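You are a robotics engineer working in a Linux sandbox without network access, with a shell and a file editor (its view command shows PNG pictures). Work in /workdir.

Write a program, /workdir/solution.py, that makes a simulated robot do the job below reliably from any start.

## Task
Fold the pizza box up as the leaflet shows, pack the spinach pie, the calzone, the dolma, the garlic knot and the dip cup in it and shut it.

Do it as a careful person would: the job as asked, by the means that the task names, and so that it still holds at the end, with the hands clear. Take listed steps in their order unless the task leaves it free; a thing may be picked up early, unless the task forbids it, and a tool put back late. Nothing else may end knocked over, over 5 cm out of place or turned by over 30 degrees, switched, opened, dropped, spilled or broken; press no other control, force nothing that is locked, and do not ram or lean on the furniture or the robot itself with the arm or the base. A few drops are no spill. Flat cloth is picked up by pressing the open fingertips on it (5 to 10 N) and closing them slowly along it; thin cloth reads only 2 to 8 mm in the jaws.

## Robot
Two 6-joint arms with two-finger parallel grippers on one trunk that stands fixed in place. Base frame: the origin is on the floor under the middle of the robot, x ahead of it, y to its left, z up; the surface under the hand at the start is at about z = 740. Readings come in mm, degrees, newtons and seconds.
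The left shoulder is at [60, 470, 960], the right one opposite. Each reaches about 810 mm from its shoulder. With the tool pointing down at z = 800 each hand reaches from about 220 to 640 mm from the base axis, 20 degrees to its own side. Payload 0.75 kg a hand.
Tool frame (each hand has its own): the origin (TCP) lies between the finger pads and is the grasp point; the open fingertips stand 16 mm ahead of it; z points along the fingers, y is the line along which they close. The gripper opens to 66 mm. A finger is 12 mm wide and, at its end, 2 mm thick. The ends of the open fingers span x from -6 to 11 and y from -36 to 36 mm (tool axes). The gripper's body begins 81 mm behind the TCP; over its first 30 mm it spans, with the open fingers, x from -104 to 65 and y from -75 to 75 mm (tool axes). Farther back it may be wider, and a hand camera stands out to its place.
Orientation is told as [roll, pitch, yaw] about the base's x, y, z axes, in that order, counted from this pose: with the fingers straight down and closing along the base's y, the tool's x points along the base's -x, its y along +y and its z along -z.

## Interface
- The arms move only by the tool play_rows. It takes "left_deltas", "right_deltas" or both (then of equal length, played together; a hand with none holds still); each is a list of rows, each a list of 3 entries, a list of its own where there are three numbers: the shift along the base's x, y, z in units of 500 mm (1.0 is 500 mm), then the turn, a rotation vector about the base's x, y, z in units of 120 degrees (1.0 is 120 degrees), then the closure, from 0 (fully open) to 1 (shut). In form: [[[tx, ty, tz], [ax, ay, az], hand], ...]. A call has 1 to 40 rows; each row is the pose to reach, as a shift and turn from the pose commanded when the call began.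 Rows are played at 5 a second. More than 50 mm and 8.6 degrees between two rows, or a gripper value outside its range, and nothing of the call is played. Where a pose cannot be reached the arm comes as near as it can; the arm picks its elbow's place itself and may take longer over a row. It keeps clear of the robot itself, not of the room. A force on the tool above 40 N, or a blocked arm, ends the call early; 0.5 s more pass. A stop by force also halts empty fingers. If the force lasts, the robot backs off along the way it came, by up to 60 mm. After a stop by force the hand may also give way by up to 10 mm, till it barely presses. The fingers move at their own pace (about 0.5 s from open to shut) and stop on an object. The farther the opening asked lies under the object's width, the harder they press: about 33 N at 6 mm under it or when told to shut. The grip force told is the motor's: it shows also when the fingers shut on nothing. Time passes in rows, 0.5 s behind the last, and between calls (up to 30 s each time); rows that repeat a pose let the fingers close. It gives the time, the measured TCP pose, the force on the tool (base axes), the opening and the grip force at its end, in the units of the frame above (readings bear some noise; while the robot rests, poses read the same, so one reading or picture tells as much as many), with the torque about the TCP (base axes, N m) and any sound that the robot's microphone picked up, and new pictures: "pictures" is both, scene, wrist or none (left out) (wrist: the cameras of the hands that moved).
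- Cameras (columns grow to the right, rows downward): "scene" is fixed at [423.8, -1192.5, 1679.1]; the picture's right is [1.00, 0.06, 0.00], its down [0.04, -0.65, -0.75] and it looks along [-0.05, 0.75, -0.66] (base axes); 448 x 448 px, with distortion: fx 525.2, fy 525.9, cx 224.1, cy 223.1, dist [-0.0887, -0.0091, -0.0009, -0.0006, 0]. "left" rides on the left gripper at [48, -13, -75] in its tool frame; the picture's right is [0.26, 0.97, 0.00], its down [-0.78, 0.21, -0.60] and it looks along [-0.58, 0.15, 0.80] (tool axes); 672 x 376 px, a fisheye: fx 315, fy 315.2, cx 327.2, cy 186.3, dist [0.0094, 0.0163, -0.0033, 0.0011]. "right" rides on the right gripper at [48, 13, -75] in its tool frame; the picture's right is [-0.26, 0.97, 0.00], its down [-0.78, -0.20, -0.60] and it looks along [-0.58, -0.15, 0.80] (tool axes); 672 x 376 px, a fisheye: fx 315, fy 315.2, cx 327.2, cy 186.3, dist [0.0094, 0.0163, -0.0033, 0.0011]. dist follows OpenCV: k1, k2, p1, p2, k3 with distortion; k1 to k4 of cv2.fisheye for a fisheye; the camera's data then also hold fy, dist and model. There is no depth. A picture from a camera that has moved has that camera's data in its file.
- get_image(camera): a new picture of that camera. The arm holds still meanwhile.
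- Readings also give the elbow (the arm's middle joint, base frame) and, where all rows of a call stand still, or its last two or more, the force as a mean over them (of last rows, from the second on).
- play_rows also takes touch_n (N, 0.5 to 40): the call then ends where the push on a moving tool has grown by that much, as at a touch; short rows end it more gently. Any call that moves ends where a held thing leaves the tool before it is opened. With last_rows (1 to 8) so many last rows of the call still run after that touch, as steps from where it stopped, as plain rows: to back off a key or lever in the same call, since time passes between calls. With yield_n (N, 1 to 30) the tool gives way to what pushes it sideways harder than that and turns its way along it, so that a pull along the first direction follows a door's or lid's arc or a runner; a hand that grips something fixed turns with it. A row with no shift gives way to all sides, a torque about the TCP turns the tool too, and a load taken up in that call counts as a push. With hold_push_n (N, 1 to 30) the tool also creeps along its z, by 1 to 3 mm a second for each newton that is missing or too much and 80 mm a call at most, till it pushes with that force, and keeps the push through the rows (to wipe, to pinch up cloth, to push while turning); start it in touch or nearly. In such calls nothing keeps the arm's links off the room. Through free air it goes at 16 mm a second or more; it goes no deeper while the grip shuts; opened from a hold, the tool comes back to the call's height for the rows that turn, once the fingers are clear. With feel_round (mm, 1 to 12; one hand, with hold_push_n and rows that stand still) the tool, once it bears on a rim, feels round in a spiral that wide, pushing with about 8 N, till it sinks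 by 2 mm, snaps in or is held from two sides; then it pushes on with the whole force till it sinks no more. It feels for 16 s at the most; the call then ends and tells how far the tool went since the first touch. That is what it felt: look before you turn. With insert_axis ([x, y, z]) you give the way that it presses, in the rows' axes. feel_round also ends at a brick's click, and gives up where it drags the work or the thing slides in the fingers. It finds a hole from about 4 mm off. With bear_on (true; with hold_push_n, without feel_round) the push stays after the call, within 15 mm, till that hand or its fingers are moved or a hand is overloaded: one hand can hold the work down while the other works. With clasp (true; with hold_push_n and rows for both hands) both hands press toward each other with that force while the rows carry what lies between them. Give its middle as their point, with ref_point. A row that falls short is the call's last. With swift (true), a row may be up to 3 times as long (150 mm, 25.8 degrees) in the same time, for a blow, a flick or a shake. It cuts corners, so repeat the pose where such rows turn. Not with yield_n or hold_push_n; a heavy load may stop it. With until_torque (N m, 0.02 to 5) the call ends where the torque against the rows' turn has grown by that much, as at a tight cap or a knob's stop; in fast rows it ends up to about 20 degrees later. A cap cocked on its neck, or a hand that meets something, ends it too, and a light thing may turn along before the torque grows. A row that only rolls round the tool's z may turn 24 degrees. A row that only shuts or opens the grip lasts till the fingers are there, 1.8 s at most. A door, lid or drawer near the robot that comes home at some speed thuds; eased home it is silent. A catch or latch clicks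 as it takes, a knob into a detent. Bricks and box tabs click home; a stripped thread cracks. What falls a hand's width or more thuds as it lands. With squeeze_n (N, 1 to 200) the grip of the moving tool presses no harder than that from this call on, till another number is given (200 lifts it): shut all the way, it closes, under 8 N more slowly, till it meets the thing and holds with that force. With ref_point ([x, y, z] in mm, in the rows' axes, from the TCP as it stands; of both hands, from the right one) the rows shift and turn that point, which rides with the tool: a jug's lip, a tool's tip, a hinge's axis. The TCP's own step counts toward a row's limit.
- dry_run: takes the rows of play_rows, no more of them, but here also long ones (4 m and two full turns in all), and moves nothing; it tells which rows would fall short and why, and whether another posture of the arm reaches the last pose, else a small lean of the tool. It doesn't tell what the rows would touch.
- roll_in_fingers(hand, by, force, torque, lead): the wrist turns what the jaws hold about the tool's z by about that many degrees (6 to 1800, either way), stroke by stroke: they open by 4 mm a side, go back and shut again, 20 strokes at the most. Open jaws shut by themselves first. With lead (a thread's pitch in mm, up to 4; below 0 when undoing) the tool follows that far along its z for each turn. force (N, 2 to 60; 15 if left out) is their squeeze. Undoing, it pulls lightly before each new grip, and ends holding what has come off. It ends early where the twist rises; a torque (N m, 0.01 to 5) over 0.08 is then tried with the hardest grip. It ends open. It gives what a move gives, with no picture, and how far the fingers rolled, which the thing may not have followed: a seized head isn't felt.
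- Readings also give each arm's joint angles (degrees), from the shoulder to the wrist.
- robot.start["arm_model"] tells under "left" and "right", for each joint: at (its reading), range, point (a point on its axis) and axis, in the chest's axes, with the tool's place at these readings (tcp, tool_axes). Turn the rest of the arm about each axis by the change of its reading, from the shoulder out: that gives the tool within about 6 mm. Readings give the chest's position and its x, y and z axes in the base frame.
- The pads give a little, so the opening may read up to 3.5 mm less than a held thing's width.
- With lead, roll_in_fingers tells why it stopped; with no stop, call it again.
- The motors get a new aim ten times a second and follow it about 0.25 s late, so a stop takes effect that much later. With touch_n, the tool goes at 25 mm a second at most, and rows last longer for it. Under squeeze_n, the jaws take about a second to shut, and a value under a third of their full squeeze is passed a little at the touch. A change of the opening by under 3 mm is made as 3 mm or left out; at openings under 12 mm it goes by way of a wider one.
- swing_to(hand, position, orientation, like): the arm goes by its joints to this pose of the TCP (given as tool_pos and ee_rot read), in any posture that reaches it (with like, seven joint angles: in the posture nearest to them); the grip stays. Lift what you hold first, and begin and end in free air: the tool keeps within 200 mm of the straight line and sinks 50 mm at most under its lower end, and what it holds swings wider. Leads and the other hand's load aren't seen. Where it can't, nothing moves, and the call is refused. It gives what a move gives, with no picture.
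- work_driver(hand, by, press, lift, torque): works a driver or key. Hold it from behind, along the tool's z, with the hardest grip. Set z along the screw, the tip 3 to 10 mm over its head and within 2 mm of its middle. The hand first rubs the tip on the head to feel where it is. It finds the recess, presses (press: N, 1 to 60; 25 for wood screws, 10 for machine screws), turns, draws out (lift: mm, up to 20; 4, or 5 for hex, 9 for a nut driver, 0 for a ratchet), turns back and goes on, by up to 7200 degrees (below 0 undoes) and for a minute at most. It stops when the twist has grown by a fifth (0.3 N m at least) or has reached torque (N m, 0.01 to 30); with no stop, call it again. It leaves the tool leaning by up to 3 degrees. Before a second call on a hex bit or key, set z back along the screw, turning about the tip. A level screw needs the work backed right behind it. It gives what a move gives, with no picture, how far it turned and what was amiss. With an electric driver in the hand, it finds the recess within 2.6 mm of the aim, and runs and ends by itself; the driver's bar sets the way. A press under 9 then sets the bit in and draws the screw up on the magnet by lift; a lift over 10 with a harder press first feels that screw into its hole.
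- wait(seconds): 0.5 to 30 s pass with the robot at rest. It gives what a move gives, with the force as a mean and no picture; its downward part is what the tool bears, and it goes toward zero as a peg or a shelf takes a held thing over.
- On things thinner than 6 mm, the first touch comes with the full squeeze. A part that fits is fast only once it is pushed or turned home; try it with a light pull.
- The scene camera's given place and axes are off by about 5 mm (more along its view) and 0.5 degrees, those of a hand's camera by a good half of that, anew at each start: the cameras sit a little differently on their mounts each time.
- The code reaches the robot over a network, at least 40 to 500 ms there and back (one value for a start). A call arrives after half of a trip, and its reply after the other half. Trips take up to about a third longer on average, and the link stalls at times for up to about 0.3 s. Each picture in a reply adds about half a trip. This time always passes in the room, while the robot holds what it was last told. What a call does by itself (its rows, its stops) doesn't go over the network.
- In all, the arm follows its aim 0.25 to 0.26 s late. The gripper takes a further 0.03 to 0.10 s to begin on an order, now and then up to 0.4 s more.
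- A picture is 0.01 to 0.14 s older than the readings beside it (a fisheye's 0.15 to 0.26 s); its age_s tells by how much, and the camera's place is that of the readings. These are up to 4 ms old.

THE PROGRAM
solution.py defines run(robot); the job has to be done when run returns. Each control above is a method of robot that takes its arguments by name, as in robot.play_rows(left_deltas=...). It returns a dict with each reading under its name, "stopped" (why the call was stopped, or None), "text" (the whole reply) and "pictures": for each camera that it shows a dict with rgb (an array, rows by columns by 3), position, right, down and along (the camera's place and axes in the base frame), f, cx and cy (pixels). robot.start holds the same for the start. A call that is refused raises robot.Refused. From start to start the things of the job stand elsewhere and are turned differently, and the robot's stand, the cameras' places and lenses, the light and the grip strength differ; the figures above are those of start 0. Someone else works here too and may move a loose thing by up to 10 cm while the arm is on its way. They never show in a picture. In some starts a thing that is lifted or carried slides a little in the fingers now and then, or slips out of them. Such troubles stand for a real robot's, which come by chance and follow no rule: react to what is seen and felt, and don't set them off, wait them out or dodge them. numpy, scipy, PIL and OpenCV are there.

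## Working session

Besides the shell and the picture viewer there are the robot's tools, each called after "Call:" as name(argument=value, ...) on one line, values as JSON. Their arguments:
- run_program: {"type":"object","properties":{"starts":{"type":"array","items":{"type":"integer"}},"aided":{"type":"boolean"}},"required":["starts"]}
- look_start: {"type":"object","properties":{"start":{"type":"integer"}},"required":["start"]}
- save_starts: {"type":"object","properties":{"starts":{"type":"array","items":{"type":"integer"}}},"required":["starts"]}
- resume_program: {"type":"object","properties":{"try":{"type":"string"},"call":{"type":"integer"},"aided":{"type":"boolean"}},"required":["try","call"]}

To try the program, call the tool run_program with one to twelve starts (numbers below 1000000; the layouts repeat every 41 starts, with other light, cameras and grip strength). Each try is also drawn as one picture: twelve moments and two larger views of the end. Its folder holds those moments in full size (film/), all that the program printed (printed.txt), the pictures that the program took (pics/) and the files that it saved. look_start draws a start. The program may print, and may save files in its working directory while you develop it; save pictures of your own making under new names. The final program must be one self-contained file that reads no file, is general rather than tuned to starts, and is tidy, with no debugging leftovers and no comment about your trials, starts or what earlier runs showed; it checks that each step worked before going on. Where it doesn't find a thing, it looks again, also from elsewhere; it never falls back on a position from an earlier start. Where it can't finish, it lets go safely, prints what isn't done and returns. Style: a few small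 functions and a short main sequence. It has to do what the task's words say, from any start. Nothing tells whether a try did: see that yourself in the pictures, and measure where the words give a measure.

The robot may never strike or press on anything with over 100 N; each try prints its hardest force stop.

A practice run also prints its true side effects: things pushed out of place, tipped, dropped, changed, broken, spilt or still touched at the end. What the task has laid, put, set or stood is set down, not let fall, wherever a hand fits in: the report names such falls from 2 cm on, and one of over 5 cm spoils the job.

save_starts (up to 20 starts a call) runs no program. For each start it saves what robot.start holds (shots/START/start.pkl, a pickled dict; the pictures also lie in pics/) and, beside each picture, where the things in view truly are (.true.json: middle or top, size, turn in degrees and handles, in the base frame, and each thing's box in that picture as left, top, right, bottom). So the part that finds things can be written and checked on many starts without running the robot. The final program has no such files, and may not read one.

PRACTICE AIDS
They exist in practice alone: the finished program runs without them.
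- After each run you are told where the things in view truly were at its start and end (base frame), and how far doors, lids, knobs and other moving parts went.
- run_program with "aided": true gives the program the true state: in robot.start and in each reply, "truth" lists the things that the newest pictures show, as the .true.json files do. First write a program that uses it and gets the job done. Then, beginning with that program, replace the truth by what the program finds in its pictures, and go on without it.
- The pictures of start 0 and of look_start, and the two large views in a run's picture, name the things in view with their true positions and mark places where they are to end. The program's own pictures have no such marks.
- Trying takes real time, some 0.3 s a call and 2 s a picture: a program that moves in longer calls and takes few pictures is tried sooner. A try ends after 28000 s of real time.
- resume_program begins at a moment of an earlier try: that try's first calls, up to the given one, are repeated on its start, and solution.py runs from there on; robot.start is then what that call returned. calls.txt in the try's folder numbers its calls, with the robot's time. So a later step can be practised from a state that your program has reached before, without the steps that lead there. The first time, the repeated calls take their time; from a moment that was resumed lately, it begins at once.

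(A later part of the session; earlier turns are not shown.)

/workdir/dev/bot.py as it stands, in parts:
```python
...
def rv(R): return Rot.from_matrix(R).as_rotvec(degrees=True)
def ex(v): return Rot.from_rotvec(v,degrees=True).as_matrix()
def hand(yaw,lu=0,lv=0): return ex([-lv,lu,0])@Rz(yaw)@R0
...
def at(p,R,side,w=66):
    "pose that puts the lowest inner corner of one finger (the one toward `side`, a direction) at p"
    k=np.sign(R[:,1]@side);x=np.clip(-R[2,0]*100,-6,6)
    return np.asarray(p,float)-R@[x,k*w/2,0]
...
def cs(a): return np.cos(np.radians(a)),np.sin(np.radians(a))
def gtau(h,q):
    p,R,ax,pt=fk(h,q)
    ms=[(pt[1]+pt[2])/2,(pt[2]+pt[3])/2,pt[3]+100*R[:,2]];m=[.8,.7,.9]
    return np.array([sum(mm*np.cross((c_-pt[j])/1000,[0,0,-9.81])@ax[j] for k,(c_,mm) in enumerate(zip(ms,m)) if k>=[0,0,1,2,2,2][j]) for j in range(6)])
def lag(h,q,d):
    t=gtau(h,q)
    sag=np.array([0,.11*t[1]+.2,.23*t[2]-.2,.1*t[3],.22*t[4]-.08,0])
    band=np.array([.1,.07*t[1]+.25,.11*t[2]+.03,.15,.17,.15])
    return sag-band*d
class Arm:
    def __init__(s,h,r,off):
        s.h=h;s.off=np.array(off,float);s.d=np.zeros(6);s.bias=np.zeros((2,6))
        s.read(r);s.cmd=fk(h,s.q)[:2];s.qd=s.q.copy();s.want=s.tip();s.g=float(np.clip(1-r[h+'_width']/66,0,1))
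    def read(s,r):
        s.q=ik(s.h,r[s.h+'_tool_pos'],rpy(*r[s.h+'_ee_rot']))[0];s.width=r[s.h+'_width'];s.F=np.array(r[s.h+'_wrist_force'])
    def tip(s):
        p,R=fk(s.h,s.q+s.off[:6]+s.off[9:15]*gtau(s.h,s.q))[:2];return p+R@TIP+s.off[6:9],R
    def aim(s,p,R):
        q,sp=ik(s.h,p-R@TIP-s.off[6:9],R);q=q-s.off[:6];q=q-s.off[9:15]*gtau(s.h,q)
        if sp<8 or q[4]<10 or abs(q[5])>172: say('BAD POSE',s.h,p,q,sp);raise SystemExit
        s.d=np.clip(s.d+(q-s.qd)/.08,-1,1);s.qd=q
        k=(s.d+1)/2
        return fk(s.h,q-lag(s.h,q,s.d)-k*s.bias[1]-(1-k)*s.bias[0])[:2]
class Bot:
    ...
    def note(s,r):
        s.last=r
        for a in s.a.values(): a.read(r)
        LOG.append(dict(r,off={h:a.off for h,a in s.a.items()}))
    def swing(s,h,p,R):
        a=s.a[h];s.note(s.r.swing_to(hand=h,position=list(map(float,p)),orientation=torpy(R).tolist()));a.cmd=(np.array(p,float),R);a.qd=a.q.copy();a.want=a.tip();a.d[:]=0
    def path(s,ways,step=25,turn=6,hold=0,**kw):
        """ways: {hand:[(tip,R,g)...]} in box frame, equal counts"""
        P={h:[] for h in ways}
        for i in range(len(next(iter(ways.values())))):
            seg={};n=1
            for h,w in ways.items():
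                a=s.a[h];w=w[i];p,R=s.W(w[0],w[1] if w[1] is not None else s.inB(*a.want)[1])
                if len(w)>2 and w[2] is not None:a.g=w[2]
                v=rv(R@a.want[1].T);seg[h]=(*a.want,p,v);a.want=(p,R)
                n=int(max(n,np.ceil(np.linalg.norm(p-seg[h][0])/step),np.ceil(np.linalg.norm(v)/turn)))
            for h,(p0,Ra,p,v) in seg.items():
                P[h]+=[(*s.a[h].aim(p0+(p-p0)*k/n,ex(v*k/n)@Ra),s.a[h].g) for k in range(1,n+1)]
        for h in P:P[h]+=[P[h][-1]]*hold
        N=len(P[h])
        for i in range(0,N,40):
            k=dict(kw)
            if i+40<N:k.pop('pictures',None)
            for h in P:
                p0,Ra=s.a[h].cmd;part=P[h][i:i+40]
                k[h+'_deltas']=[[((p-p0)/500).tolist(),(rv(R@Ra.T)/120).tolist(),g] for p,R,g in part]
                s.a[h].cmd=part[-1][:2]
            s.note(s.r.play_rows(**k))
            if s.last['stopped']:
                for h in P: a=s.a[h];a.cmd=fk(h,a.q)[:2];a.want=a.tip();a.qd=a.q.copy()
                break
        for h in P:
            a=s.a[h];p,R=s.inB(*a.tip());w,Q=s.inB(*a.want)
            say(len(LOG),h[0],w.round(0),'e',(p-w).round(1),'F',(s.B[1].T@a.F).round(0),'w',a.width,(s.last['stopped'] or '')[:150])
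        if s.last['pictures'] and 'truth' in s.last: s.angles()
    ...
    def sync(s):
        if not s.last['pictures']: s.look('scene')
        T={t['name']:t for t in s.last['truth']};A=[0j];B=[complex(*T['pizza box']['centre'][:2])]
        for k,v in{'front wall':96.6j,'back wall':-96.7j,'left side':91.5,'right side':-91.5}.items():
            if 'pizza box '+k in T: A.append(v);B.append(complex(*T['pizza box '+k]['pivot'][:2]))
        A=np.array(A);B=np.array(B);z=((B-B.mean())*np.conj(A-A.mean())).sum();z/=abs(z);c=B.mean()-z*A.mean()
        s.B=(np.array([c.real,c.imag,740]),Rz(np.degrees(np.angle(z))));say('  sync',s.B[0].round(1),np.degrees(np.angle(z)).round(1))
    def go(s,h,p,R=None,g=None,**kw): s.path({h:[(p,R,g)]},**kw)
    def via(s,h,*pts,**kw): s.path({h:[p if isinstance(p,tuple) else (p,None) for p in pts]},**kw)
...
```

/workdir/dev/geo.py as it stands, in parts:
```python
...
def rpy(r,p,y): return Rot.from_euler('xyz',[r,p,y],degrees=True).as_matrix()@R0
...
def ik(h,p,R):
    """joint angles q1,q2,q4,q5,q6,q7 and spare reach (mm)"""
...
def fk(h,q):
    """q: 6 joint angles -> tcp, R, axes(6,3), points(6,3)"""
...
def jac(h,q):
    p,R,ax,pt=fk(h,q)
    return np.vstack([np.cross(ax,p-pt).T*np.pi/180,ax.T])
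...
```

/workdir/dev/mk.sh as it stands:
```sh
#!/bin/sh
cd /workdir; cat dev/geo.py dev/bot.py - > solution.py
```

View /workdir/dev/v.png

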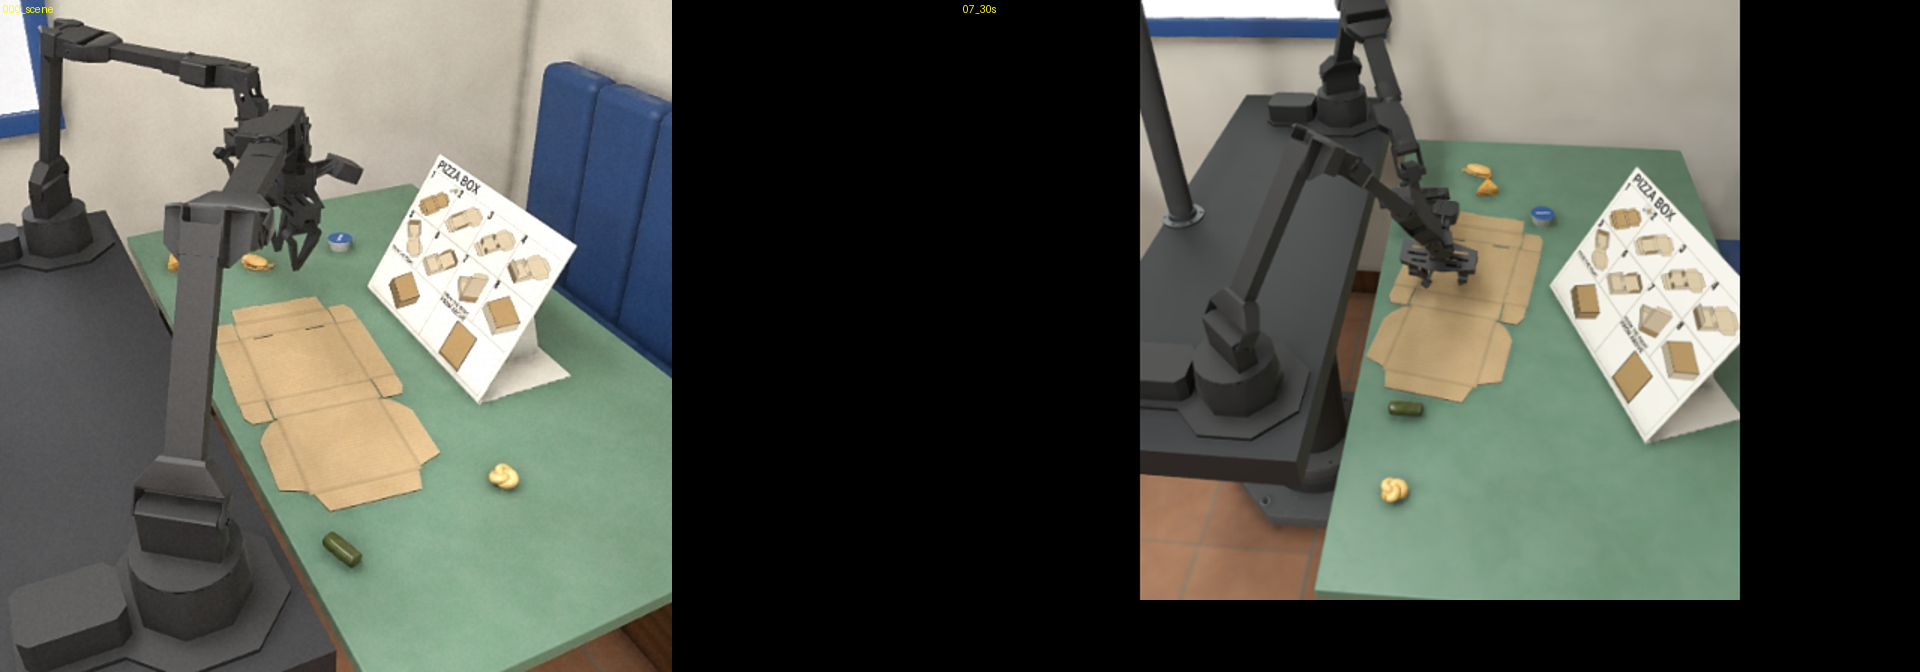

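```bash
cd /workdir; dev/mk.sh <<'E'
def main(b):
    b.swing('left',[350,250,900],rpy(0,0,-20));b.swing('right',[380,-250,900],rpy(0,0,60))
    R=hand(90,0,0);v=-116
    b.path({'left':[([0,50,40],hand(-90,-10,15),0)],'right':[([114,v,40],R,.08)]})
    b.go('right',[114,v,10],step=10,hold=1)
    b.go('right',[114,v,-2],step=4,hold=2,pictures='both')
    b.go('right',[115,v,-2],R,1,hold=8,squeeze_n=25,pictures='both')
    b.go('left',[0,50,10],step=10);b.go('left',[0,50,-6],step=4,hold=1);b.sync()
    for f in(3,6,10,15,20,28,36):
        c,s=cs(f);b.go('right',[91.5+26*c,v,26*s],hand(90,-f,0),turn=2,hold=2,pictures='both')
    b.go('right',[91.5+26*c,v,26*s],hand(90,-f,0),.1,hold=4,pictures='both')
    b.go('right',[100,v,120],hand(90,-f,0),pictures='both')
E
```

```text
(no output)
```

Call:
run_program(starts=[0], aided=true)

```text
start 0: the program ran to its end; ended at 37 s after 18 calls; force stops 0; side effects: side box is still touched; picture: runs/017_start0/film.png
truly, at the start (base frame, mm): pizza box middle [398.0, -18.0, 741.0], turned 173.0 degrees; spinach pie middle [447.0, 289.0, 751.0], turned -113.0 degrees; pizza box inside top [398.0, -20.0, 743.0], turned 173.0 degrees; calzone middle [420.0, 380.0, 751.0], turned -29.0 degrees; dolma middle [316.0, -420.0, 750.0], turned 179.0 degrees; garlic knot middle [314.0, -585.0, 751.0], turned -111.0 degrees; dip cup middle [571.0, 173.0, 752.0], turned -172.0 degrees; pizza box right front ear middle [299.0, 118.0, 741.0], turned to -0.0 degrees (shut 90.0, open 0.0); pizza box front wall middle [414.0, 102.0, 741.0], turned to -0.0 degrees (shut 90.0, open 0.0); pizza box wall top middle [417.0, 130.0, 741.0], turned to -0.0 degrees (shut 90.0, open 0.0); pizza box inner wall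 middle [421.0, 157.0, 741.0], turned to 0.0 degrees (shut 90.0, open 0.0); pizza box right side middle [283.0, -3.0, 741.0], turned to 0.0 degrees (shut 90.0, open 0.0); pizza box left front ear middle [529.0, 88.0, 741.0], turned to -0.0 degrees (shut 90.0, open 0.0); pizza box left side middle [513.0, -33.0, 741.0], turned to 0.0 degrees (shut 90.0, open 0.0); pizza box right back ear middle [267.0, -123.0, 741.0], turned to 0.0 degrees (shut 90.0, open 0.0); pizza box back wall middle [382.0, -138.0, 741.0], turned to -0.0 degrees (shut 90.0, open 0.0)
truly, at the end (base frame, mm): pizza box middle [410.0, -26.0, 741.0], turned 173.0 degrees; spinach pie middle [447.0, 289.0, 751.0], turned -113.0 degrees; pizza box inside top [410.0, -27.0, 743.0], turned 173.0 degrees; calzone middle [420.0, 380.0, 751.0], turned -29.0 degrees; dolma middle [316.0, -420.0, 750.0], turned 179.0 degrees; garlic knot middle [314.0, -585.0, 751.0], turned -111.0 degrees; dip cup middle [571.0, 173.0, 752.0], turned -172.0 degrees; pizza box front wall middle [424.0, 95.0, 742.0], turned to 0.0 degrees (shut 90.0, open 0.0); pizza box wall top middle [428.0, 123.0, 742.0], turned to -0.0 degrees (shut 90.0, open 0.0); pizza box right side middle [294.0, -12.0, 742.0], turned to 0.1 degrees (shut 90.0, open 0.0); pizza box inner wall middle [431.0, 150.0, 742.0], turned to -0.0 degrees (shut 90.0, open 0.0); pizza box right front ear middle [309.0, 110.0, 742.0], turned to 0.0 degrees (shut 90.0, open 0.0); pizza box left back ear middle [510.0, -159.0, 742.0], turned to 0.1 degrees (shut 90.0, open 0.0); pizza box left side middle [525.0, -39.0, 742.0], turned to 0.1 degrees (shut 90.0, open 0.0); pizza box left front ear middle [540.0, 82.0, 742.0], turned to 0.1 degrees (shut 90.0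, open 0.0); pizza box back wall middle [395.0, -146.0, 741.0], turned to 0.0 degrees (shut 90.0, open 0.0)
truly, parts that move: pizza box right front ear turns from 90 (shut) to 0 (open) degrees: -0 at the start, -0 to -0 on the way, 0 at the end; pizza box front wall turns from 90 (shut) to 0 (open) degrees: -0 at the start, -0 to -0 on the way, 0 at the end; pizza box wall top turns from 90 (shut) to 0 (open) degrees: -0 at the start, -0 to -0 on the way, -0 at the end; pizza box inner wall turns from 90 (shut) to 0 (open) degrees: 0 at the start, 0 to 0 on the way, -0 at the end; pizza box right side turns from 90 (shut) to 0 (open) degrees: 0 at the start, 0 to 0.1 on the way, 0.1 at the end; pizza box left front ear turns from 90 (shut) to 0 (open) degrees: -0 at the start, -0 to 0.1 on the way, 0.1 at the end; pizza box left side turns from 90 (shut) to 0 (open) degrees: 0 at the start, 0 to 0.1 on the way, 0.1 at the end; pizza box right back ear turns from 90 (shut) to 0 (open) degrees: 0 at the start, 0 to 0 on the way, 0 at the end
```

```bash
cd /workdir; cat runs/$(ls runs | tail -1)/out.txt
```

```text
3 l [-0 50 40.] e [ 0.3 0.3 -1.4] F [-4 4 2.] w 66.0 
3 r [ 114 -116 40.] e [-1.2 0.9 -0.3] F [-7 -6 1.] w 61.0 
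4 r [ 114 -116 10.] e [-1.1 0.5 -0.9] F [1 1 3.] w 61.0 
5 r [ 114 -116 -2.] e [-1.1 -0.1 2.7] F [-4 -3 8.] w 61.2 
  (398, -18, 741, 173, 0)
6 r [ 115 -116 -2.] e [0.3 3.3 2.9] F [1 0 5.] w 0.0 
  (405, -18, 741, 173, 0)
7 l [-0 50 10.] e [-1.7 0.9 0.7] F [-4 4 6.] w 66.0 
8 l [-0 50 -6.] e [ 3 -3.7 16.6] F [-10 10 25.] w 66.0 
  (409, -23, 741, 173, 0)
 sync [409 -22.8 740 ] -6.6
10 r [ 117 -116 1.] e [0.4 0.4 0.2] F [-5 -4 2.] w 0.0 
  (410, -24, 741, 174, 0)
11 r [ 117 -116 3.] e [ 0.2 0.3 -1.5] F [ 8 6 -2.] w 0.0 
  (410, -24, 741, 174, 0)
12 r [ 117 -116 5.] e [-1 -0.6 -1.4] F [ 6 5 -4.] w 0.0 
  (410, -24, 741, 174, 0)
13 r [ 117 -116 7.] e [ 0 -0 -1.5] F [ 7 6 -4.] w 0.0 
  (410, -24, 741, 174, 0)
14 r [ 116 -116 9.] e [ 0.5 0.4 -0.7] F [ 6 6 -3.] w 0.0 
  (410, -24, 741, 174, 0)
15 r [ 114 -116 12.] e [ 1.2 0.7 -2.3] F [ 6 6 -4.] w 0.0 
  (410, -24, 741, 174, 0)
16 r [ 113 -116 15.] e [ 0.4 -0.2 -1.2] F [ 4 5 -4.] w 0.0 
  (410, -25, 741, 174, 0)
17 r [ 113 -116 15.] e [ 5.3 -3.2 3.8] F [ 3 -1 -2.] w 58.9 
  (410, -25, 741, 173, 0)
18 r [ 100 -116 120.] e [-0.3 -0.3 -0.9] F [ 1 0 -4.] w 59.1 
  (410, -25, 741, 173, 0)
```

```bash
cd /workdir; dev/mk.sh <<'E'
def main(b):
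    b.swing('left',[380,250,900],rpy(0,0,-20));b.swing('right',[350,-250,900],rpy(0,0,60))
    v=20;R=hand(90,-12,0)
    b.path({'left':[([35,v,40],hand(-90,0,18),0)],'right':[(at([-146,v,60],R,-U),R,0)]})
    b.go('left',[35,v,10],step=10)
    b.go('left',[33,v+4,-12],step=4,hold=2)
    b.sync()
    b.go('right',at([-144,v,20],R,-U),R,0)
    b.go('right',at([-144,v,8],R,-U),step=6,hold=1)
    p=at([-144,v,-1],R,-U)
    b.go('right',p,step=3,hold=2,pictures='both')
    for k in(10,18,26): b.path({'right':[(p-[0,0,k*.15],R,k/33)],'left':[([33-k*.4,v+4,-12],None)]},hold=3,pictures='both')
    for z in(-3,-1.5,0,1.5,3,4.5,6,8,10,13,17,22): b.go('right',p+[z*.2,0,z],step=1,hold=1,pictures='both')
    b.go('right',p+[0,0,20],R,0,hold=2,pictures='both')
E
```

```text
(no output)
```

Call:
run_program(starts=[0], aided=true)

```text
start 0: the program ran to its end; ended at 47 s after 25 calls; force stops 0; side effects: side box is still touched; picture: runs/018_start0/film.png
truly, at the start (base frame, mm): pizza box middle [398.0, -18.0, 741.0], turned 173.0 degrees; spinach pie middle [447.0, 289.0, 751.0], turned -113.0 degrees; pizza box inside top [398.0, -20.0, 743.0], turned 173.0 degrees; calzone middle [420.0, 380.0, 751.0], turned -29.0 degrees; dolma middle [316.0, -420.0, 750.0], turned 179.0 degrees; garlic knot middle [314.0, -585.0, 751.0], turned -111.0 degrees; dip cup middle [571.0, 173.0, 752.0], turned -172.0 degrees; pizza box right front ear middle [299.0, 118.0, 741.0], turned to -0.0 degrees (shut 90.0, open 0.0); pizza box front wall middle [414.0, 102.0, 741.0], turned to -0.0 degrees (shut 90.0, open 0.0); pizza box wall top middle [417.0, 130.0, 741.0], turned to -0.0 degrees (shut 90.0, open 0.0); pizza box inner wall middle [421.0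, 157.0, 741.0], turned to 0.0 degrees (shut 90.0, open 0.0); pizza box right side middle [283.0, -3.0, 741.0], turned to 0.0 degrees (shut 90.0, open 0.0); pizza box left front ear middle [529.0, 88.0, 741.0], turned to -0.0 degrees (shut 90.0, open 0.0); pizza box left side middle [513.0, -33.0, 741.0], turned to 0.0 degrees (shut 90.0, open 0.0); pizza box right back ear middle [267.0, -123.0, 741.0], turned to 0.0 degrees (shut 90.0, open 0.0); pizza box back wall middle [382.0, -138.0, 741.0], turned to -0.0 degrees (shut 90.0, open 0.0)
truly, at the end (base frame, mm): pizza box middle [405.0, -21.0, 741.0], turned 172.0 degrees; spinach pie middle [447.0, 289.0, 751.0], turned -113.0 degrees; pizza box inside top [405.0, -22.0, 743.0], turned 172.0 degrees; calzone middle [420.0, 380.0, 751.0], turned -29.0 degrees; dolma middle [316.0, -420.0, 750.0], turned 179.0 degrees; garlic knot middle [314.0, -585.0, 751.0], turned -111.0 degrees; dip cup middle [571.0, 173.0, 752.0], turned -172.0 degrees; pizza box right side middle [290.0, -5.0, 742.0], turned to 0.9 degrees (shut 90.0, open 0.0); pizza box left side middle [521.0, -36.0, 742.0], turned to 0.0 degrees (shut 90.0, open 0.0); pizza box front wall middle [421.0, 100.0, 742.0], turned to 0.0 degrees (shut 90.0, open 0.0); pizza box right front ear middle [307.0, 116.0, 742.0], turned to 0.0 degrees (shut 90.0, open 0.0); pizza box wall top middle [425.0, 127.0, 742.0], turned to -0.0 degrees (shut 90.0, open 0.0); pizza box left front ear middle [537.0, 85.0, 742.0], turned to 0.0 degrees (shut 90.0, open 0.0); pizza box right back ear middle [274.0, -125.0, 742.0], turned to 0.0 degrees (shut 90.0, open 0.0); pizza box back wall middle [389.0, -141.0, 741.0], turned to 0.0 degrees (shut 90.0, open 0.0);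 pizza box inner wall middle [429.0, 154.0, 742.0], turned to -0.0 degrees (shut 90.0, open 0.0)
truly, parts that move: pizza box right front ear turns from 90 (shut) to 0 (open) degrees: -0 at the start, -0 to -0 on the way, 0 at the end; pizza box front wall turns from 90 (shut) to 0 (open) degrees: -0 at the start, -0 to -0 on the way, 0 at the end; pizza box wall top turns from 90 (shut) to 0 (open) degrees: -0 at the start, -0 to -0 on the way, -0 at the end; pizza box inner wall turns from 90 (shut) to 0 (open) degrees: 0 at the start, 0 to 0 on the way, -0 at the end; pizza box right side turns from 90 (shut) to 0 (open) degrees: 0 at the start, 0 to 4.4 on the way, 0.9 at the end; pizza box left front ear turns from 90 (shut) to 0 (open) degrees: -0 at the start, -0 to -0 on the way, 0 at the end; pizza box left side turns from 90 (shut) to 0 (open) degrees: 0 at the start, 0 to 0 on the way, 0 at the end; pizza box right back ear turns from 90 (shut) to 0 (open) degrees: 0 at the start, 0 to 0 on the way, 0 at the end
```

```bash
cd /workdir; cat runs/$(ls runs | tail -1)/out.txt
```

```text
3 l [35 20 40.] e [-0.2 -0.3 -1.4] F [-4 4 1.] w 66.0 
3 r [-114 20 67.] e [-1.4 1.6 -0.2] F [-3 -8 0.] w 66.0 
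4 l [35 20 10.] e [-1.7 -0.3 -1.3] F [ 1 -0 2.] w 66.0 
5 l [ 33 24 -12.] e [ 2.4 -5.9 16.3] F [-3 3 22.] w 66.0 
  (400, -20, 741, 173, 0)
 sync [399.6 -20 740 ] -7.5
7 r [-112 20 27.] e [-1.4 -0.4 1.6] F [0 1 2.] w 66.0 
8 r [-112 20 15.] e [-1.6 -0.2 0.5] F [-0 1 3.] w 66.0 
9 r [-112 20 6.] e [-0.7 -0.2 -0.4] F [-0 1 2.] w 66.0 
  (400, -20, 741, 173, 0)
10 r [-112 20 4.] e [-3.1 -0.2 -1.2] F [-2 -5 7.] w 46.0 
10 l [ 29 24 -12.] e [ 6.1 -4.4 16.7] F [-2 2 9.] w 66.0 
  (401, -21, 741, 173, 0)
11 r [-112 20 3.] e [-8.9 1.2 -1.6] F [-3 -1 4.] w 30.4 
11 l [ 26 24 -12.] e [10.6 -3.8 16.9] F [ 7 -5 5.] w 65.8 
  (403, -21, 741, 172, 0)
12 r [-112 20 2.] e [-12.5 1.6 -2 ] F [-4 -5 5.] w 14.7 
12 l [ 23 24 -12.] e [13.7 -2.1 17.1] F [ 9 -6 4.] w 65.3 
  (406, -21, 741, 172, 0)
13 r [-112 20 3.] e [-11.9 1.6 -2.8] F [-2 5 -4.] w 14.7 
  (406, -21, 741, 172, 0)
14 r [-112 20 4.] e [-12.3 1.7 -4 ] F [-2 5 -5.] w 14.7 
  (406, -21, 741, 172, 0) rs=1
15 r [-112 20 6.] e [-12.4 1.7 -4.2] F [-2 6 -5.] w 15.0 
  (406, -21, 741, 172, 0) rs=2
16 r [-111 20 7.] e [-13.1 1.6 -4.8] F [-2 3 -5.] w 14.7 
  (407, -21, 741, 172, 0) rs=3
17 r [-111 20 9.] e [-13.5 1.5 -4.6] F [-3 2 -6.] w 14.7 
  (407, -21, 741, 172, 0) rs=4
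18 r [-111 20 10.] e [ 1.6 -0.9 -0.8] F [ 1 1 -4.] w 14.3 
  (406, -21, 741, 172, 0) rs=1
19 r [-111 20 12.] e [ 1.4 -0.2 -1.7] F [ 0 0 -5.] w 14.3 
  (406, -21, 741, 172, 0) rs=1
20 r [-110 20 14.] e [ 0.6 0.1 -1.5] F [ 1 1 -4.] w 14.3 
  (406, -21, 741, 172, 0) rs=1
21 r [-110 20 16.] e [ 0.2 0.7 -1 ] F [ 1 4 -5.] w 14.3 
  (406, -21, 741, 172, 0) rs=1
22 r [-109 20 19.] e [ 0 0.9 -1 ] F [ 0 4 -4.] w 14.3 
  (406, -21, 741, 172, 0) rs=1
23 r [-108 20 23.] e [-0.8 1 -1.7] F [-0 2 -4.] w 14.3 
  (406, -21, 741, 172, 0) rs=1
24 r [-107 20 28.] e [-0.7 0.4 -0.7] F [ 0 1 -4.] w 14.3 
  (406, -21, 741, 172, 0) rs=1
25 r [-112 20 26.] e [-0.3 -1.4 -1.8] F [ 3 9 -3.] w 66.0 
  (405, -21, 741, 172, 0) rs=1
```

```bash
cd /workdir; sed -i "s/LOG.append(dict(r,off={h:a.off for h,a in s.a.items()}))/LOG.append(dict(r,cmd={h:a.cmd for h,a in s.a.items()}))/" dev/bot.py; dev/mk.sh <<'E'
def main(b):
    b.swing('left',[380,250,900],rpy(0,0,-20));b.swing('right',[350,-250,900],rpy(0,0,60))
    v=20;R=hand(90,-12,0)
    b.path({'left':[([35,v,40],hand(-90,0,18),0)],'right':[(at([-146,v,60],R,-U),R,0)]})
    b.go('left',[35,v,10],step=10)
    b.go('left',[33,v+4,-17],step=4,hold=2)
    b.sync()
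    b.go('right',at([-144,v,20],R,-U),R,0)
    b.go('right',at([-144,v,8],R,-U),step=6,hold=1)
    p=at([-144,v,-1],R,-U)
    b.go('right',p,step=3,hold=2,pictures='both')
    for k in(10,20,26): b.path({'right':[(p-[0,0,k*.15],R,k/33)],'left':[([33-k*.4,v+4,-17],None)]},hold=3,pictures='both')
    for k in(5,10,16): b.path({'right':[(p+[k,0,-3],R)],'left':[([23-k*.6,v+4,-17],None)]},hold=3,pictures='both')
    for z in(0,3,6,9,13,17,22,27,33,40): b.go('right',p+[16+z*z/90,0,z],step=1.5,hold=1,pictures='both')
    b.go('right',p+[0,0,40],R,0,hold=2,pictures='both')
E
```

```text
(no output)
```

Call:
run_program(starts=[0], aided=true)

```text
start 0: the program ran to its end; ended at 51 s after 26 calls; force stops 0; side effects: side box is still touched; picture: runs/019_start0/film.png
truly, at the start (base frame, mm): pizza box middle [398.0, -18.0, 741.0], turned 173.0 degrees; spinach pie middle [447.0, 289.0, 751.0], turned -113.0 degrees; pizza box inside top [398.0, -20.0, 743.0], turned 173.0 degrees; calzone middle [420.0, 380.0, 751.0], turned -29.0 degrees; dolma middle [316.0, -420.0, 750.0], turned 179.0 degrees; garlic knot middle [314.0, -585.0, 751.0], turned -111.0 degrees; dip cup middle [571.0, 173.0, 752.0], turned -172.0 degrees; pizza box right front ear middle [299.0, 118.0, 741.0], turned to -0.0 degrees (shut 90.0, open 0.0); pizza box front wall middle [414.0, 102.0, 741.0], turned to -0.0 degrees (shut 90.0, open 0.0); pizza box wall top middle [417.0, 130.0, 741.0], turned to -0.0 degrees (shut 90.0, open 0.0); pizza box inner wall middle [421.0, 157.0, 741.0], turned to 0.0 degrees (shut 90.0, open 0.0); pizza box right side middle [283.0, -3.0, 741.0], turned to 0.0 degrees (shut 90.0, open 0.0); pizza box left front ear middle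 [529.0, 88.0, 741.0], turned to -0.0 degrees (shut 90.0, open 0.0); pizza box left side middle [513.0, -33.0, 741.0], turned to 0.0 degrees (shut 90.0, open 0.0); pizza box right back ear middle [267.0, -123.0, 741.0], turned to 0.0 degrees (shut 90.0, open 0.0); pizza box back wall middle [382.0, -138.0, 741.0], turned to -0.0 degrees (shut 90.0, open 0.0)
truly, at the end (base frame, mm): pizza box middle [407.0, -20.0, 741.0], turned 172.0 degrees; spinach pie middle [447.0, 289.0, 751.0], turned -113.0 degrees; pizza box inside top [407.0, -22.0, 743.0], turned 172.0 degrees; calzone middle [420.0, 380.0, 751.0], turned -29.0 degrees; dolma middle [316.0, -420.0, 750.0], turned 179.0 degrees; garlic knot middle [314.0, -585.0, 751.0], turned -111.0 degrees; dip cup middle [571.0, 173.0, 752.0], turned -172.0 degrees; pizza box right side middle [292.0, -4.0, 742.0], turned to 0.0 degrees (shut 90.0, open 0.0); pizza box left side middle [522.0, -37.0, 742.0], turned to 0.1 degrees (shut 90.0, open 0.0); pizza box front wall middle [424.0, 100.0, 742.0], turned to 0.0 degrees (shut 90.0, open 0.0); pizza box right front ear middle [310.0, 117.0, 742.0], turned to 0.0 degrees (shut 90.0, open 0.0); pizza box wall top middle [428.0, 127.0, 742.0], turned to -0.0 degrees (shut 90.0, open 0.0); pizza box left front ear middle [539.0, 84.0, 742.0], turned to 0.0 degrees (shut 90.0, open 0.0); pizza box inner wall middle [432.0, 154.0, 742.0], turned to -0.0 degrees (shut 90.0, open 0.0); pizza box right back ear middle [275.0, -123.0, 742.0], turned to 0.1 degrees (shut 90.0, open 0.0); pizza box back wall middle [389.0, -140.0, 741.0], turned to 0.0 degrees (shut 90.0, open 0.0)
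truly, parts that move: pizza box right front ear turns from 90 (shut) to 0 (open) degrees: -0 at the start, -0 to -0 on the way, 0 at the end; pizza box front wall turns from 90 (shut) to 0 (open) degrees: -0 at the start, -0 to 0.1 on the way, 0 at the end; pizza box wall top turns from 90 (shut) to 0 (open) degrees: -0 at the start, -0 to -0 on the way, -0 at the end; pizza box inner wall turns from 90 (shut) to 0 (open) degrees: 0 at the start, 0 to 0 on the way, -0 at the end; pizza box right side turns from 90 (shut) to 0 (open) degrees: 0 at the start, 0 to 9.1 on the way, 0 at the end; pizza box left front ear turns from 90 (shut) to 0 (open) degrees: -0 at the start, -0 to -0 on the way, 0 at the end; pizza box left side turns from 90 (shut) to 0 (open) degrees: 0 at the start, 0 to 0.1 on the way, 0.1 at the end; pizza box right back ear turns from 90 (shut) to 0 (open) degrees: 0 at the start, 0 to 0.1 on the way, 0.1 at the end
```

```bash
cd /workdir; tail -n +9 runs/$(ls runs | tail -1)/out.txt; cat > dev/t16.py <<'E'
from geo import *
import sys
exec(open('/workdir/dev/bot.py').read())
L=[r for d in sys.argv[1:] for r in pickle.load(open(d+'/log.pkl','rb'))[2:] if 'cmd' in r]
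for h in('left','right'):
    X=[];Y=[];G=[]
    for r in L:
        q=ik(h,r[h+'_tool_pos'],rpy(*r[h+'_ee_rot']))[0];qc=ik(h,*r['cmd'][h])[0];J=jac(h,q)
        F=np.array(r.get(h+'_mean force',r[h+'_wrist_force']))
        X.append(J[:3].T@F*180/np.pi/1000+J[3:].T@np.array(r[h+'_wrist_torque']));Y.append(q-qc);G.append(gtau(h,q))
    X,Y,G=map(np.array,(X,Y,G))
    for j in range(6):
        A=np.c_[X[:,j],np.ones(len(X))];k=np.linalg.lstsq(A,Y[:,j],rcond=None)[0]
        print(h,j,'deg/Nm',k.round(3),'res',(Y[:,j]-A@k).std().round(3),'range tau',X[:,j].min().round(2),X[:,j].max().round(2),'grav',G[:,j].mean().round(2))
E
cd dev; python3 t16.py ../runs/$(ls ../runs | tail -1)
```

```text
9 r [-112 20 6.] e [-0.7 -0.5 -0.8] F [-0 -1 6.] w 66.0 
  (401, -21, 741, 173, 0)
10 r [-112 20 4.] e [-2.3 -0.7 -1.3] F [-3 -4 5.] w 46.0 
10 l [ 29 24 -17.] e [ 7.5 -5.9 21.6] F [-11 9 22.] w 66.0 
  (403, -23, 741, 173, 0)
11 r [-112 20 3.] e [-9.5 0.6 -1.7] F [-4 -4 6.] w 26.2 
11 l [ 25 24 -17.] e [13.2 -5.4 22.4] F [ 8 -5 8.] w 65.5 
  (406, -24, 741, 172, 0)
12 r [-112 20 2.] e [-12.3 2 -1.9] F [-4 0 7.] w 14.7 
12 l [ 23 24 -17.] e [15.3 -3.9 22.6] F [ 9 -6 5.] w 65.3 
  (407, -24, 741, 172, 0)
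13 r [-107 20 3.] e [-17.5 3.3 -2.9] F [-7 -8 2.] w 15.0 
13 l [ 20 24 -17.] e [16.5 -2.8 22.4] F [11 -7 6.] w 65.1 
  (407, -23, 741, 172, 0)
14 r [-102 20 3.] e [-22.1 5 -2.8] F [ -9 -10 4.] w 15.2 
14 l [ 17 24 -17.] e [19 -1.6 22.7] F [10 -6 7.] w 65.1 
  (407, -22, 741, 172, 0)
15 r [-96 20 3.] e [-28 5.8 -2.8] F [-8 -9 3.] w 15.2 
15 l [ 13 24 -17.] e [20.4 -0.3 22.7] F [11 -6 6.] w 65.1 
  (407, -22, 741, 172, 0)
16 r [-96 20 6.] e [-28 6.6 -4.3] F [-7 -3 -4.] w 15.4 
  (408, -22, 741, 172, 0) rs=2
17 r [-96 20 9.] e [-28.1 6.9 -6.2] F [-7 2 -6.] w 15.4 
  (408, -21, 741, 172, 0) rs=3
18 r [-95 20 12.] e [-28 6.7 -6.8] F [-6 4 -7.] w 15.4 
  (408, -21, 741, 172, 0) rs=6
19 r [-95 20 15.] e [-28.4 7 -7.5] F [-5 4 -8.] w 15.4 
  (408, -21, 741, 172, 0) rs=9
20 r [-94 20 19.] e [ 0.4 -0.1 -1 ] F [ 2 7 -3.] w 14.3 
  (407, -21, 741, 172, 0)
21 r [-93 20 23.] e [-0.7 0.3 -2.3] F [ 1 3 -3.] w 14.3 
  (407, -21, 741, 172, 0)
22 r [-90 20 28.] e [-1.4 0.3 -2.6] F [-0 1 -4.] w 14.3 
  (407, -21, 741, 172, 0)
23 r [-88 20 33.] e [-1.2 0.6 -1.6] F [ 1 1 -5.] w 14.3 
  (407, -21, 741, 172, 0)
24 r [-84 20 39.] e [-1.1 0.4 -1.8] F [ 0 2 -5.] w 14.3 
  (407, -21, 741, 172, 0)
25 r [-78 20 46.] e [-0.9 1.7 -0.3] F [-1 1 -2.] w 14.3 
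  (406, -21, 741, 172, 0)
26 r [-112 20 46.] e [-2.7 -0.3 -2.2] F [ 2 9 -2.] w 66.0 
  (407, -20, 741, 172, 0)left 0 deg/Nm [ 0.64 -0.13] res 0.201 range tau -2.28 0.73 grav 0.0
left 1 deg/Nm [0.23 1.63] res 0.571 range tau -11.59 0.89 grav 9.08
left 2 deg/Nm [0.39 0.63] res 0.378 range tau -5.86 2.11 grav 3.54
left 3 deg/Nm [ 1.1  -0.42] res 0.132 range tau -0.26 1.05 grav -0.16
left 4 deg/Nm [0.09 0.44] res 0.321 range tau -2.51 2.51 grav 0.18
left 5 deg/Nm [6.3 0.3] res 0.295 range tau -0.05 0.15 grav 0.0
right 0 deg/Nm [0.79 0.14] res 0.256 range tau -0.52 3.73 grav 0.0
right 1 deg/Nm [0.52 1.06] res 0.641 range tau -2.57 3.29 grav 8.43
right 2 deg/Nm [0.07 0.4 ] res 0.193 range tau -2.36 3.37 grav 3.24
right 3 deg/Nm [0.63 0.06] res 0.2 range tau -0.18 1.4 grav 0.11
right 4 deg/Nm [0.06 0.21] res 0.191 range tau -1.78 2.3 grav -0.03
right 5 deg/Nm [-1.12  0.26] res 0.348 range tau -0.04 0.06 grav 0.0
```

```bash
cd /workdir/dev; python3 - <<'E'
from geo import *
exec(open('bot.py').read())
L=pickle.load(open('../runs/019_start0/log.pkl','rb'))
for h,idx in(('right',range(6,26)),('left',[2,3,4,9,10,11,12,13,14,25])):
  for i in idx:
    r=L[i]
    if 'cmd' not in r: continue
    q=ik(h,r[h+'_tool_pos'],rpy(*r[h+'_ee_rot']))[0];qc=ik(h,*r['cmd'][h])[0];J=jac(h,q)
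    F=np.array(r.get(h+'_mean force',r[h+'_wrist_force']))
    print(i+1,(q-qc).round(1),(J[:3].T@F*180/np.pi/1000+J[3:].T@np.array(r[h+'_wrist_torque'])).round(1))
  print(q,gtau(h,q))
E
```

```text
7 [ 0.2 -0.   0.4  0.2  0.2 -0.2] [-0.5 -0.7 -0.6 -0.2 -0.1  0. ]
8 [ 0.2  0.2  0.3  0.2  0.3 -0.3] [-0.5 -0.3  0.2 -0.   0.4  0. ]
9 [ 0.1  0.3  0.2  0.3  0.1 -0.4] [ 0.3 -2.1 -0.8  0.2  0.3 -0. ]
10 [ 0.2  0.4  0.3  0.4  0.2 -0.2] [ 0.1 -1.3  0.7  0.2  1.1 -0. ]
11 [ 1.   0.4  0.3  0.5  0.3 -0.3] [ 1.2 -1.9  0.2  0.5  0.9  0. ]
12 [ 1.3  0.3  0.5  0.7 -0.  -0.1] [ 1.6 -2.6 -0.9  0.6  0.4  0.1]
13 [1.8 0.6 0.9 0.6 0.1 0.6] [1.9 1.1 2.9 0.9 1.8 0. ]
14 [2.4 0.7 0.5 0.5 0.6 0.6] [ 2.3  0.7  3.4  1.   2.3 -0. ]
15 [2.8 0.4 1.1 0.8 0.2 0.4] [2.9 0.5 2.9 1.2 2.1 0. ]
16 [2.8 2.6 0.4 1.  0.7 0.3] [3.2 3.1 2.7 1.3 0.8 0. ]
17 [2.8 2.9 0.3 1.  0.5 0.5] [ 3.6  3.   1.3  1.4 -0.4  0. ]
18 [2.8 2.9 0.4 0.9 0.5 0.5] [ 3.7  3.   0.9  1.4 -0.7  0. ]
19 [2.9 2.9 0.5 0.9 0.2 0.5] [ 3.4  3.3  0.9  1.3 -0.9  0. ]
20 [-0.1  2.2  0.6  0.2  0.1  0.2] [ 0.3  0.6 -1.4  0.1 -1.3  0. ]
21 [ 0.1  2.4  0.6  0.1 -0.1  0.4] [-0.   0.9 -0.5 -0.  -0.9  0. ]
22 [ 0.2  2.4  0.6  0.  -0.   0.4] [ 0.5  2.   0.7  0.2 -0.4  0. ]
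23 [ 0.2  2.4  0.4 -0.   0.2  0.5] [-0.1  2.2  0.8  0.  -0.3  0. ]
24 [ 0.3  2.3  0.7 -0.2 -0.   0.6] [ 0.3  2.1  0.6  0.1 -0.5 -0. ]
25 [ 0.3  2.3  0.4 -0.4  0.1  0.7] [ 0.8  1.1  0.4  0.3 -0.2 -0. ]
26 [ 0.2  2.2  0.1  0.2  0.3 -0.2] [ 0.3 -0.1 -2.4 -0.  -1.8  0. ]
[66.52 45.71 69.88 -9.17 66.04 -8.54] [ 0.    8.33  3.3   0.12 -0.03  0.  ]
3 [ 0.   0.3  1.3 -0.6 -0.5  0.6] [-0.3  0.9  2.1 -0.3  1.4  0. ]
4 [ 0.   0.2  0.7 -0.1 -0.3 -0.1] [-0.2 -1.7 -1.  -0.  -0.2 -0.1]
5 [ 0.1 -1.6 -0.   0.7  0.7  0. ] [  0.1 -11.6  -3.8   0.9   1.7   0. ]
10 [-0.3 -1.  -0.5  0.4  1.2  0.3] [-0.  -9.4 -1.9  0.8  2.5  0.1]
11 [-0.6  0.9 -1.7  0.1  0.7  0.9] [-1.  -6.6 -5.2  0.5 -1.8  0.1]
12 [-0.8  0.7 -1.3  0.   0.2  1. ] [-1.2 -5.9 -5.6  0.5 -2.5  0.1]
13 [-0.9  0.7 -1.4 -0.2  0.3  1.2] [-1.4 -6.2 -5.7  0.4 -2.4  0.1]
14 [-1.2  0.8 -1.7 -0.1  0.4  1. ] [-1.9 -6.1 -5.6  0.3 -2.3  0.1]
15 [-1.3  0.7 -1.5 -0.2  0.2  1.1] [-1.8 -6.3 -5.9  0.3 -2.5  0.1]
26 [-1.4  0.6 -1.2 -0.2  0.4  0.9] [-1.7 -4.6 -3.2  0.1 -0.9  0.1]
[ 47.78  55.39  60.87  15.2   50.25 -59.57] [ 0.    9.02  3.52 -0.16  0.19 -0.  ]
```

```bash
cd /workdir; python3 - <<'E'
s=open('dev/bot.py').read()
s=s.replace("def aim(s,p,R):","def aim(s,p,R,f):")
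s=s.replace("return fk(s.h,q-lag(s.h,q,s.d)-k*s.bias[1]-(1-k)*s.bias[0])[:2]","""_,_,ax,pt=fk(s.h,q);tau=np.cross(ax,p+R@s.pt-pt)@f/1000
        return fk(s.h,q+GIVE*tau-lag(s.h,q,s.d)-k*s.bias[1]-(1-k)*s.bias[0])[:2]""")
s=s.replace("class Arm:","GIVE=np.array([.8,.2,.28,.7,.35,1.])\nclass Arm:")
s=s.replace("s.d=np.zeros(6);s.bias","s.f=np.zeros(3);s.pt=np.zeros(3);s.d=np.zeros(6);s.bias")
s=s.replace("v=rv(R@a.want[1].T);seg[h]=(*a.want,p,v);a.want=(p,R)","f=s.B[1]@w[3] if len(w)>3 and w[3] is not None else a.f\n                v=rv(R@a.want[1].T);seg[h]=(*a.want,p,v,a.f,f);a.want=(p,R);n=max(n,np.ceil(np.linalg.norm(f-a.f)/3));a.f=f")
s=s.replace("for h,(p0,Ra,p,v) in seg.items():","for h,(p0,Ra,p,v,f0,f) in seg.items():").replace("ex(v*k/n)@Ra),s.a[h].g)","ex(v*k/n)@Ra,f0+(f-f0)*k/n),s.a[h].g)")
s=s.replace("def go(s,h,p,R=None,g=None,**kw): s.path({h:[(p,R,g)]},**kw)","def go(s,h,p,R=None,g=None,f=None,**kw): s.path({h:[(p,R,g,f)]},**kw)")
open('dev/bot.py','w').write(s)
E
dev/mk.sh <<'E'
def main(b):
    b.swing('left',[380,250,900],rpy(0,0,-20));b.swing('right',[350,-250,900],rpy(0,0,60))
    v=20;R=hand(90,-12,0);w=40;g=1-w/66;H=[35,v,4]
    b.path({'left':[([35,v,40],hand(-90,0,18),0)],'right':[(at([-146,v,60],R,-U,w),R,g)]})
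    b.go('left',[35,v,10],step=10)
    b.go('left',H,f=[0,0,-25],step=4,hold=2)
    b.sync()
    b.go('right',at([-144,v,20],R,-U,w),R)
    b.go('right',at([-144,v,8],R,-U,w),step=6,hold=1)
    b.go('right',at([-144,v,-1.5],R,-U,w),step=3,hold=2,pictures='both')
    b.path({'right':[(at([-140,v,-1.5],R,-U,w),R,g,[15,0,0])],'left':[(H,None,0,[-8,0,-25])]},hold=3,pictures='both')
    for a in(3,7,12,18,25,32,40,50,60):
        c,s=cs(a);T=min(a*.4,8)
        b.go('right',at([-91.5-49*c,v,49*s-1],R,-U,w),R,g,15*np.array([c,0,-s])+T*np.array([s,0,c]),step=2,hold=1,pictures='both')
    b.go('right',at([-150,v,49*s-1],R,-U,w),R,g,[0,0,0],step=4,hold=2,pictures='both')
E
```

```text
(no output)
```

Call:
run_program(starts=[0], aided=true)

```text
start 0: the program ran to its end; ended at 38 s after 20 calls; force stops 0; side effects: side box is still touched; picture: runs/020_start0/film.png
truly, at the start (base frame, mm): pizza box middle [398.0, -18.0, 741.0], turned 173.0 degrees; spinach pie middle [447.0, 289.0, 751.0], turned -113.0 degrees; pizza box inside top [398.0, -20.0, 743.0], turned 173.0 degrees; calzone middle [420.0, 380.0, 751.0], turned -29.0 degrees; dolma middle [316.0, -420.0, 750.0], turned 179.0 degrees; garlic knot middle [314.0, -585.0, 751.0], turned -111.0 degrees; dip cup middle [571.0, 173.0, 752.0], turned -172.0 degrees; pizza box right front ear middle [299.0, 118.0, 741.0], turned to -0.0 degrees (shut 90.0, open 0.0); pizza box front wall middle [414.0, 102.0, 741.0], turned to -0.0 degrees (shut 90.0, open 0.0); pizza box wall top middle [417.0, 130.0, 741.0], turned to -0.0 degrees (shut 90.0, open 0.0); pizza box inner wall middle [421.0, 157.0, 741.0], turned to 0.0 degrees (shut 90.0, open 0.0); pizza box right side middle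 [283.0, -3.0, 741.0], turned to 0.0 degrees (shut 90.0, open 0.0); pizza box left front ear middle [529.0, 88.0, 741.0], turned to -0.0 degrees (shut 90.0, open 0.0); pizza box left side middle [513.0, -33.0, 741.0], turned to 0.0 degrees (shut 90.0, open 0.0); pizza box right back ear middle [267.0, -123.0, 741.0], turned to 0.0 degrees (shut 90.0, open 0.0); pizza box back wall middle [382.0, -138.0, 741.0], turned to -0.0 degrees (shut 90.0, open 0.0)
truly, at the end (base frame, mm): pizza box middle [398.0, -18.0, 741.0], turned 173.0 degrees; spinach pie middle [447.0, 289.0, 751.0], turned -113.0 degrees; pizza box inside top [398.0, -20.0, 743.0], turned 173.0 degrees; calzone middle [420.0, 380.0, 751.0], turned -29.0 degrees; dolma middle [316.0, -420.0, 750.0], turned 179.0 degrees; garlic knot middle [314.0, -585.0, 751.0], turned -111.0 degrees; dip cup middle [571.0, 173.0, 752.0], turned -172.0 degrees; pizza box right side middle [283.0, -3.0, 742.0], turned to 0.1 degrees (shut 90.0, open 0.0); pizza box left side middle [514.0, -33.0, 741.0], turned to 0.1 degrees (shut 90.0, open 0.0); pizza box front wall middle [414.0, 102.0, 742.0], turned to 0.0 degrees (shut 90.0, open 0.0); pizza box right front ear middle [299.0, 118.0, 742.0], turned to 0.0 degrees (shut 90.0, open 0.0); pizza box left front ear middle [529.0, 88.0, 742.0], turned to 0.0 degrees (shut 90.0, open 0.0); pizza box wall top middle [418.0, 130.0, 742.0], turned to -0.0 degrees (shut 90.0, open 0.0); pizza box right back ear middle [268.0, -123.0, 742.0], turned to 0.1 degrees (shut 90.0, open 0.0); pizza box back wall middle [383.0, -139.0, 741.0], turned to 0.0 degrees (shut 90.0, open 0.0); pizza box inner wall middle [421.0, 157.0, 742.0], turned to -0.0 degrees (shut 90.0, open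 0.0)
truly, parts that move: pizza box right front ear turns from 90 (shut) to 0 (open) degrees: -0 at the start, -0 to -0 on the way, 0 at the end; pizza box front wall turns from 90 (shut) to 0 (open) degrees: -0 at the start, -0 to -0 on the way, 0 at the end; pizza box wall top turns from 90 (shut) to 0 (open) degrees: -0 at the start, -0 to -0 on the way, -0 at the end; pizza box inner wall turns from 90 (shut) to 0 (open) degrees: 0 at the start, 0 to 0 on the way, -0 at the end; pizza box right side turns from 90 (shut) to 0 (open) degrees: 0 at the start, 0 to 0.3 on the way, 0.1 at the end; pizza box left front ear turns from 90 (shut) to 0 (open) degrees: -0 at the start, -0 to -0 on the way, 0 at the end; pizza box left side turns from 90 (shut) to 0 (open) degrees: 0 at the start, 0 to 0.1 on the way, 0.1 at the end; pizza box right back ear turns from 90 (shut) to 0 (open) degrees: 0 at the start, 0 to 0.1 on the way, 0.1 at the end
```

```bash
cd /workdir; tail -n +4 runs/$(ls runs | tail -1)/out.txt
```

```text
5 l [35 20 4.] e [-1.2 2.2 0.1] F [-1 2 34.] w 66.0 
  (398, -18, 741, 173, 0)
 sync [398.2 -18 740 ] -7.5
7 r [-124 20 24.] e [-1.6 -0.1 1.7] F [-0 0 2.] w 40.0 
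8 r [-124 20 12.] e [-1.8 -0.9 -0.2] F [-1 -1 3.] w 40.0 
9 r [-124 20 3.] e [-1.4 -0.8 -0.3] F [-2 -6 6.] w 40.0 
  (398, -18, 741, 173, 0)
10 r [-120 20 3.] e [3.1 0.7 0 ] F [-15 -6 1.] w 42.1 
10 l [35 20 4.] e [-1.1 1.8 0.1] F [11 -1 34.] w 66.0 
  (398, -18, 741, 173, 0)
11 r [-121 20 6.] e [ 3.6 0.7 -3 ] F [-14 -2 -0.] w 42.1 
  (398, -18, 741, 173, 0)
12 r [-121 20 9.] e [ 3.3 0.7 -6.5] F [-15 -2 -0.] w 42.1 
  (398, -18, 741, 173, 0)
13 r [-120 20 13.] e [ 2.7 0.7 -10.6] F [-15 -2 -1.] w 42.1 
  (398, -18, 741, 173, 0)
14 r [-119 20 18.] e [ 1.4 0.7 -15.5] F [-15 -2 0.] w 42.1 
  (398, -18, 741, 173, 0)
15 r [-116 20 24.] e [ -0.8 0.7 -21.1] F [-15 -1 -1.] w 42.1 
  (398, -18, 741, 173, 0)
16 r [-113 20 29.] e [ -3.7 0.7 -26.4] F [-15 -2 -1.] w 42.1 
  (398, -18, 741, 173, 0)
17 r [-109 20 35.] e [ -7.7 0.7 -31.8] F [-15 -3 -0.] w 42.1 
  (398, -18, 741, 173, 0)
18 r [-103 20 41.] e [-13.6 0.8 -37.8] F [-15 -1 -1.] w 42.1 
  (398, -18, 741, 172, 0)
19 r [-96 20 46.] e [-20.6 0.8 -42.6] F [-14 -1 -1.] w 42.1 
  (398, -18, 741, 172, 0)
20 r [-130 20 46.] e [ 0.5 -1.6 -42.8] F [ 7 8 -7.] w 40.0 
  (398, -18, 741, 173, 0)
```

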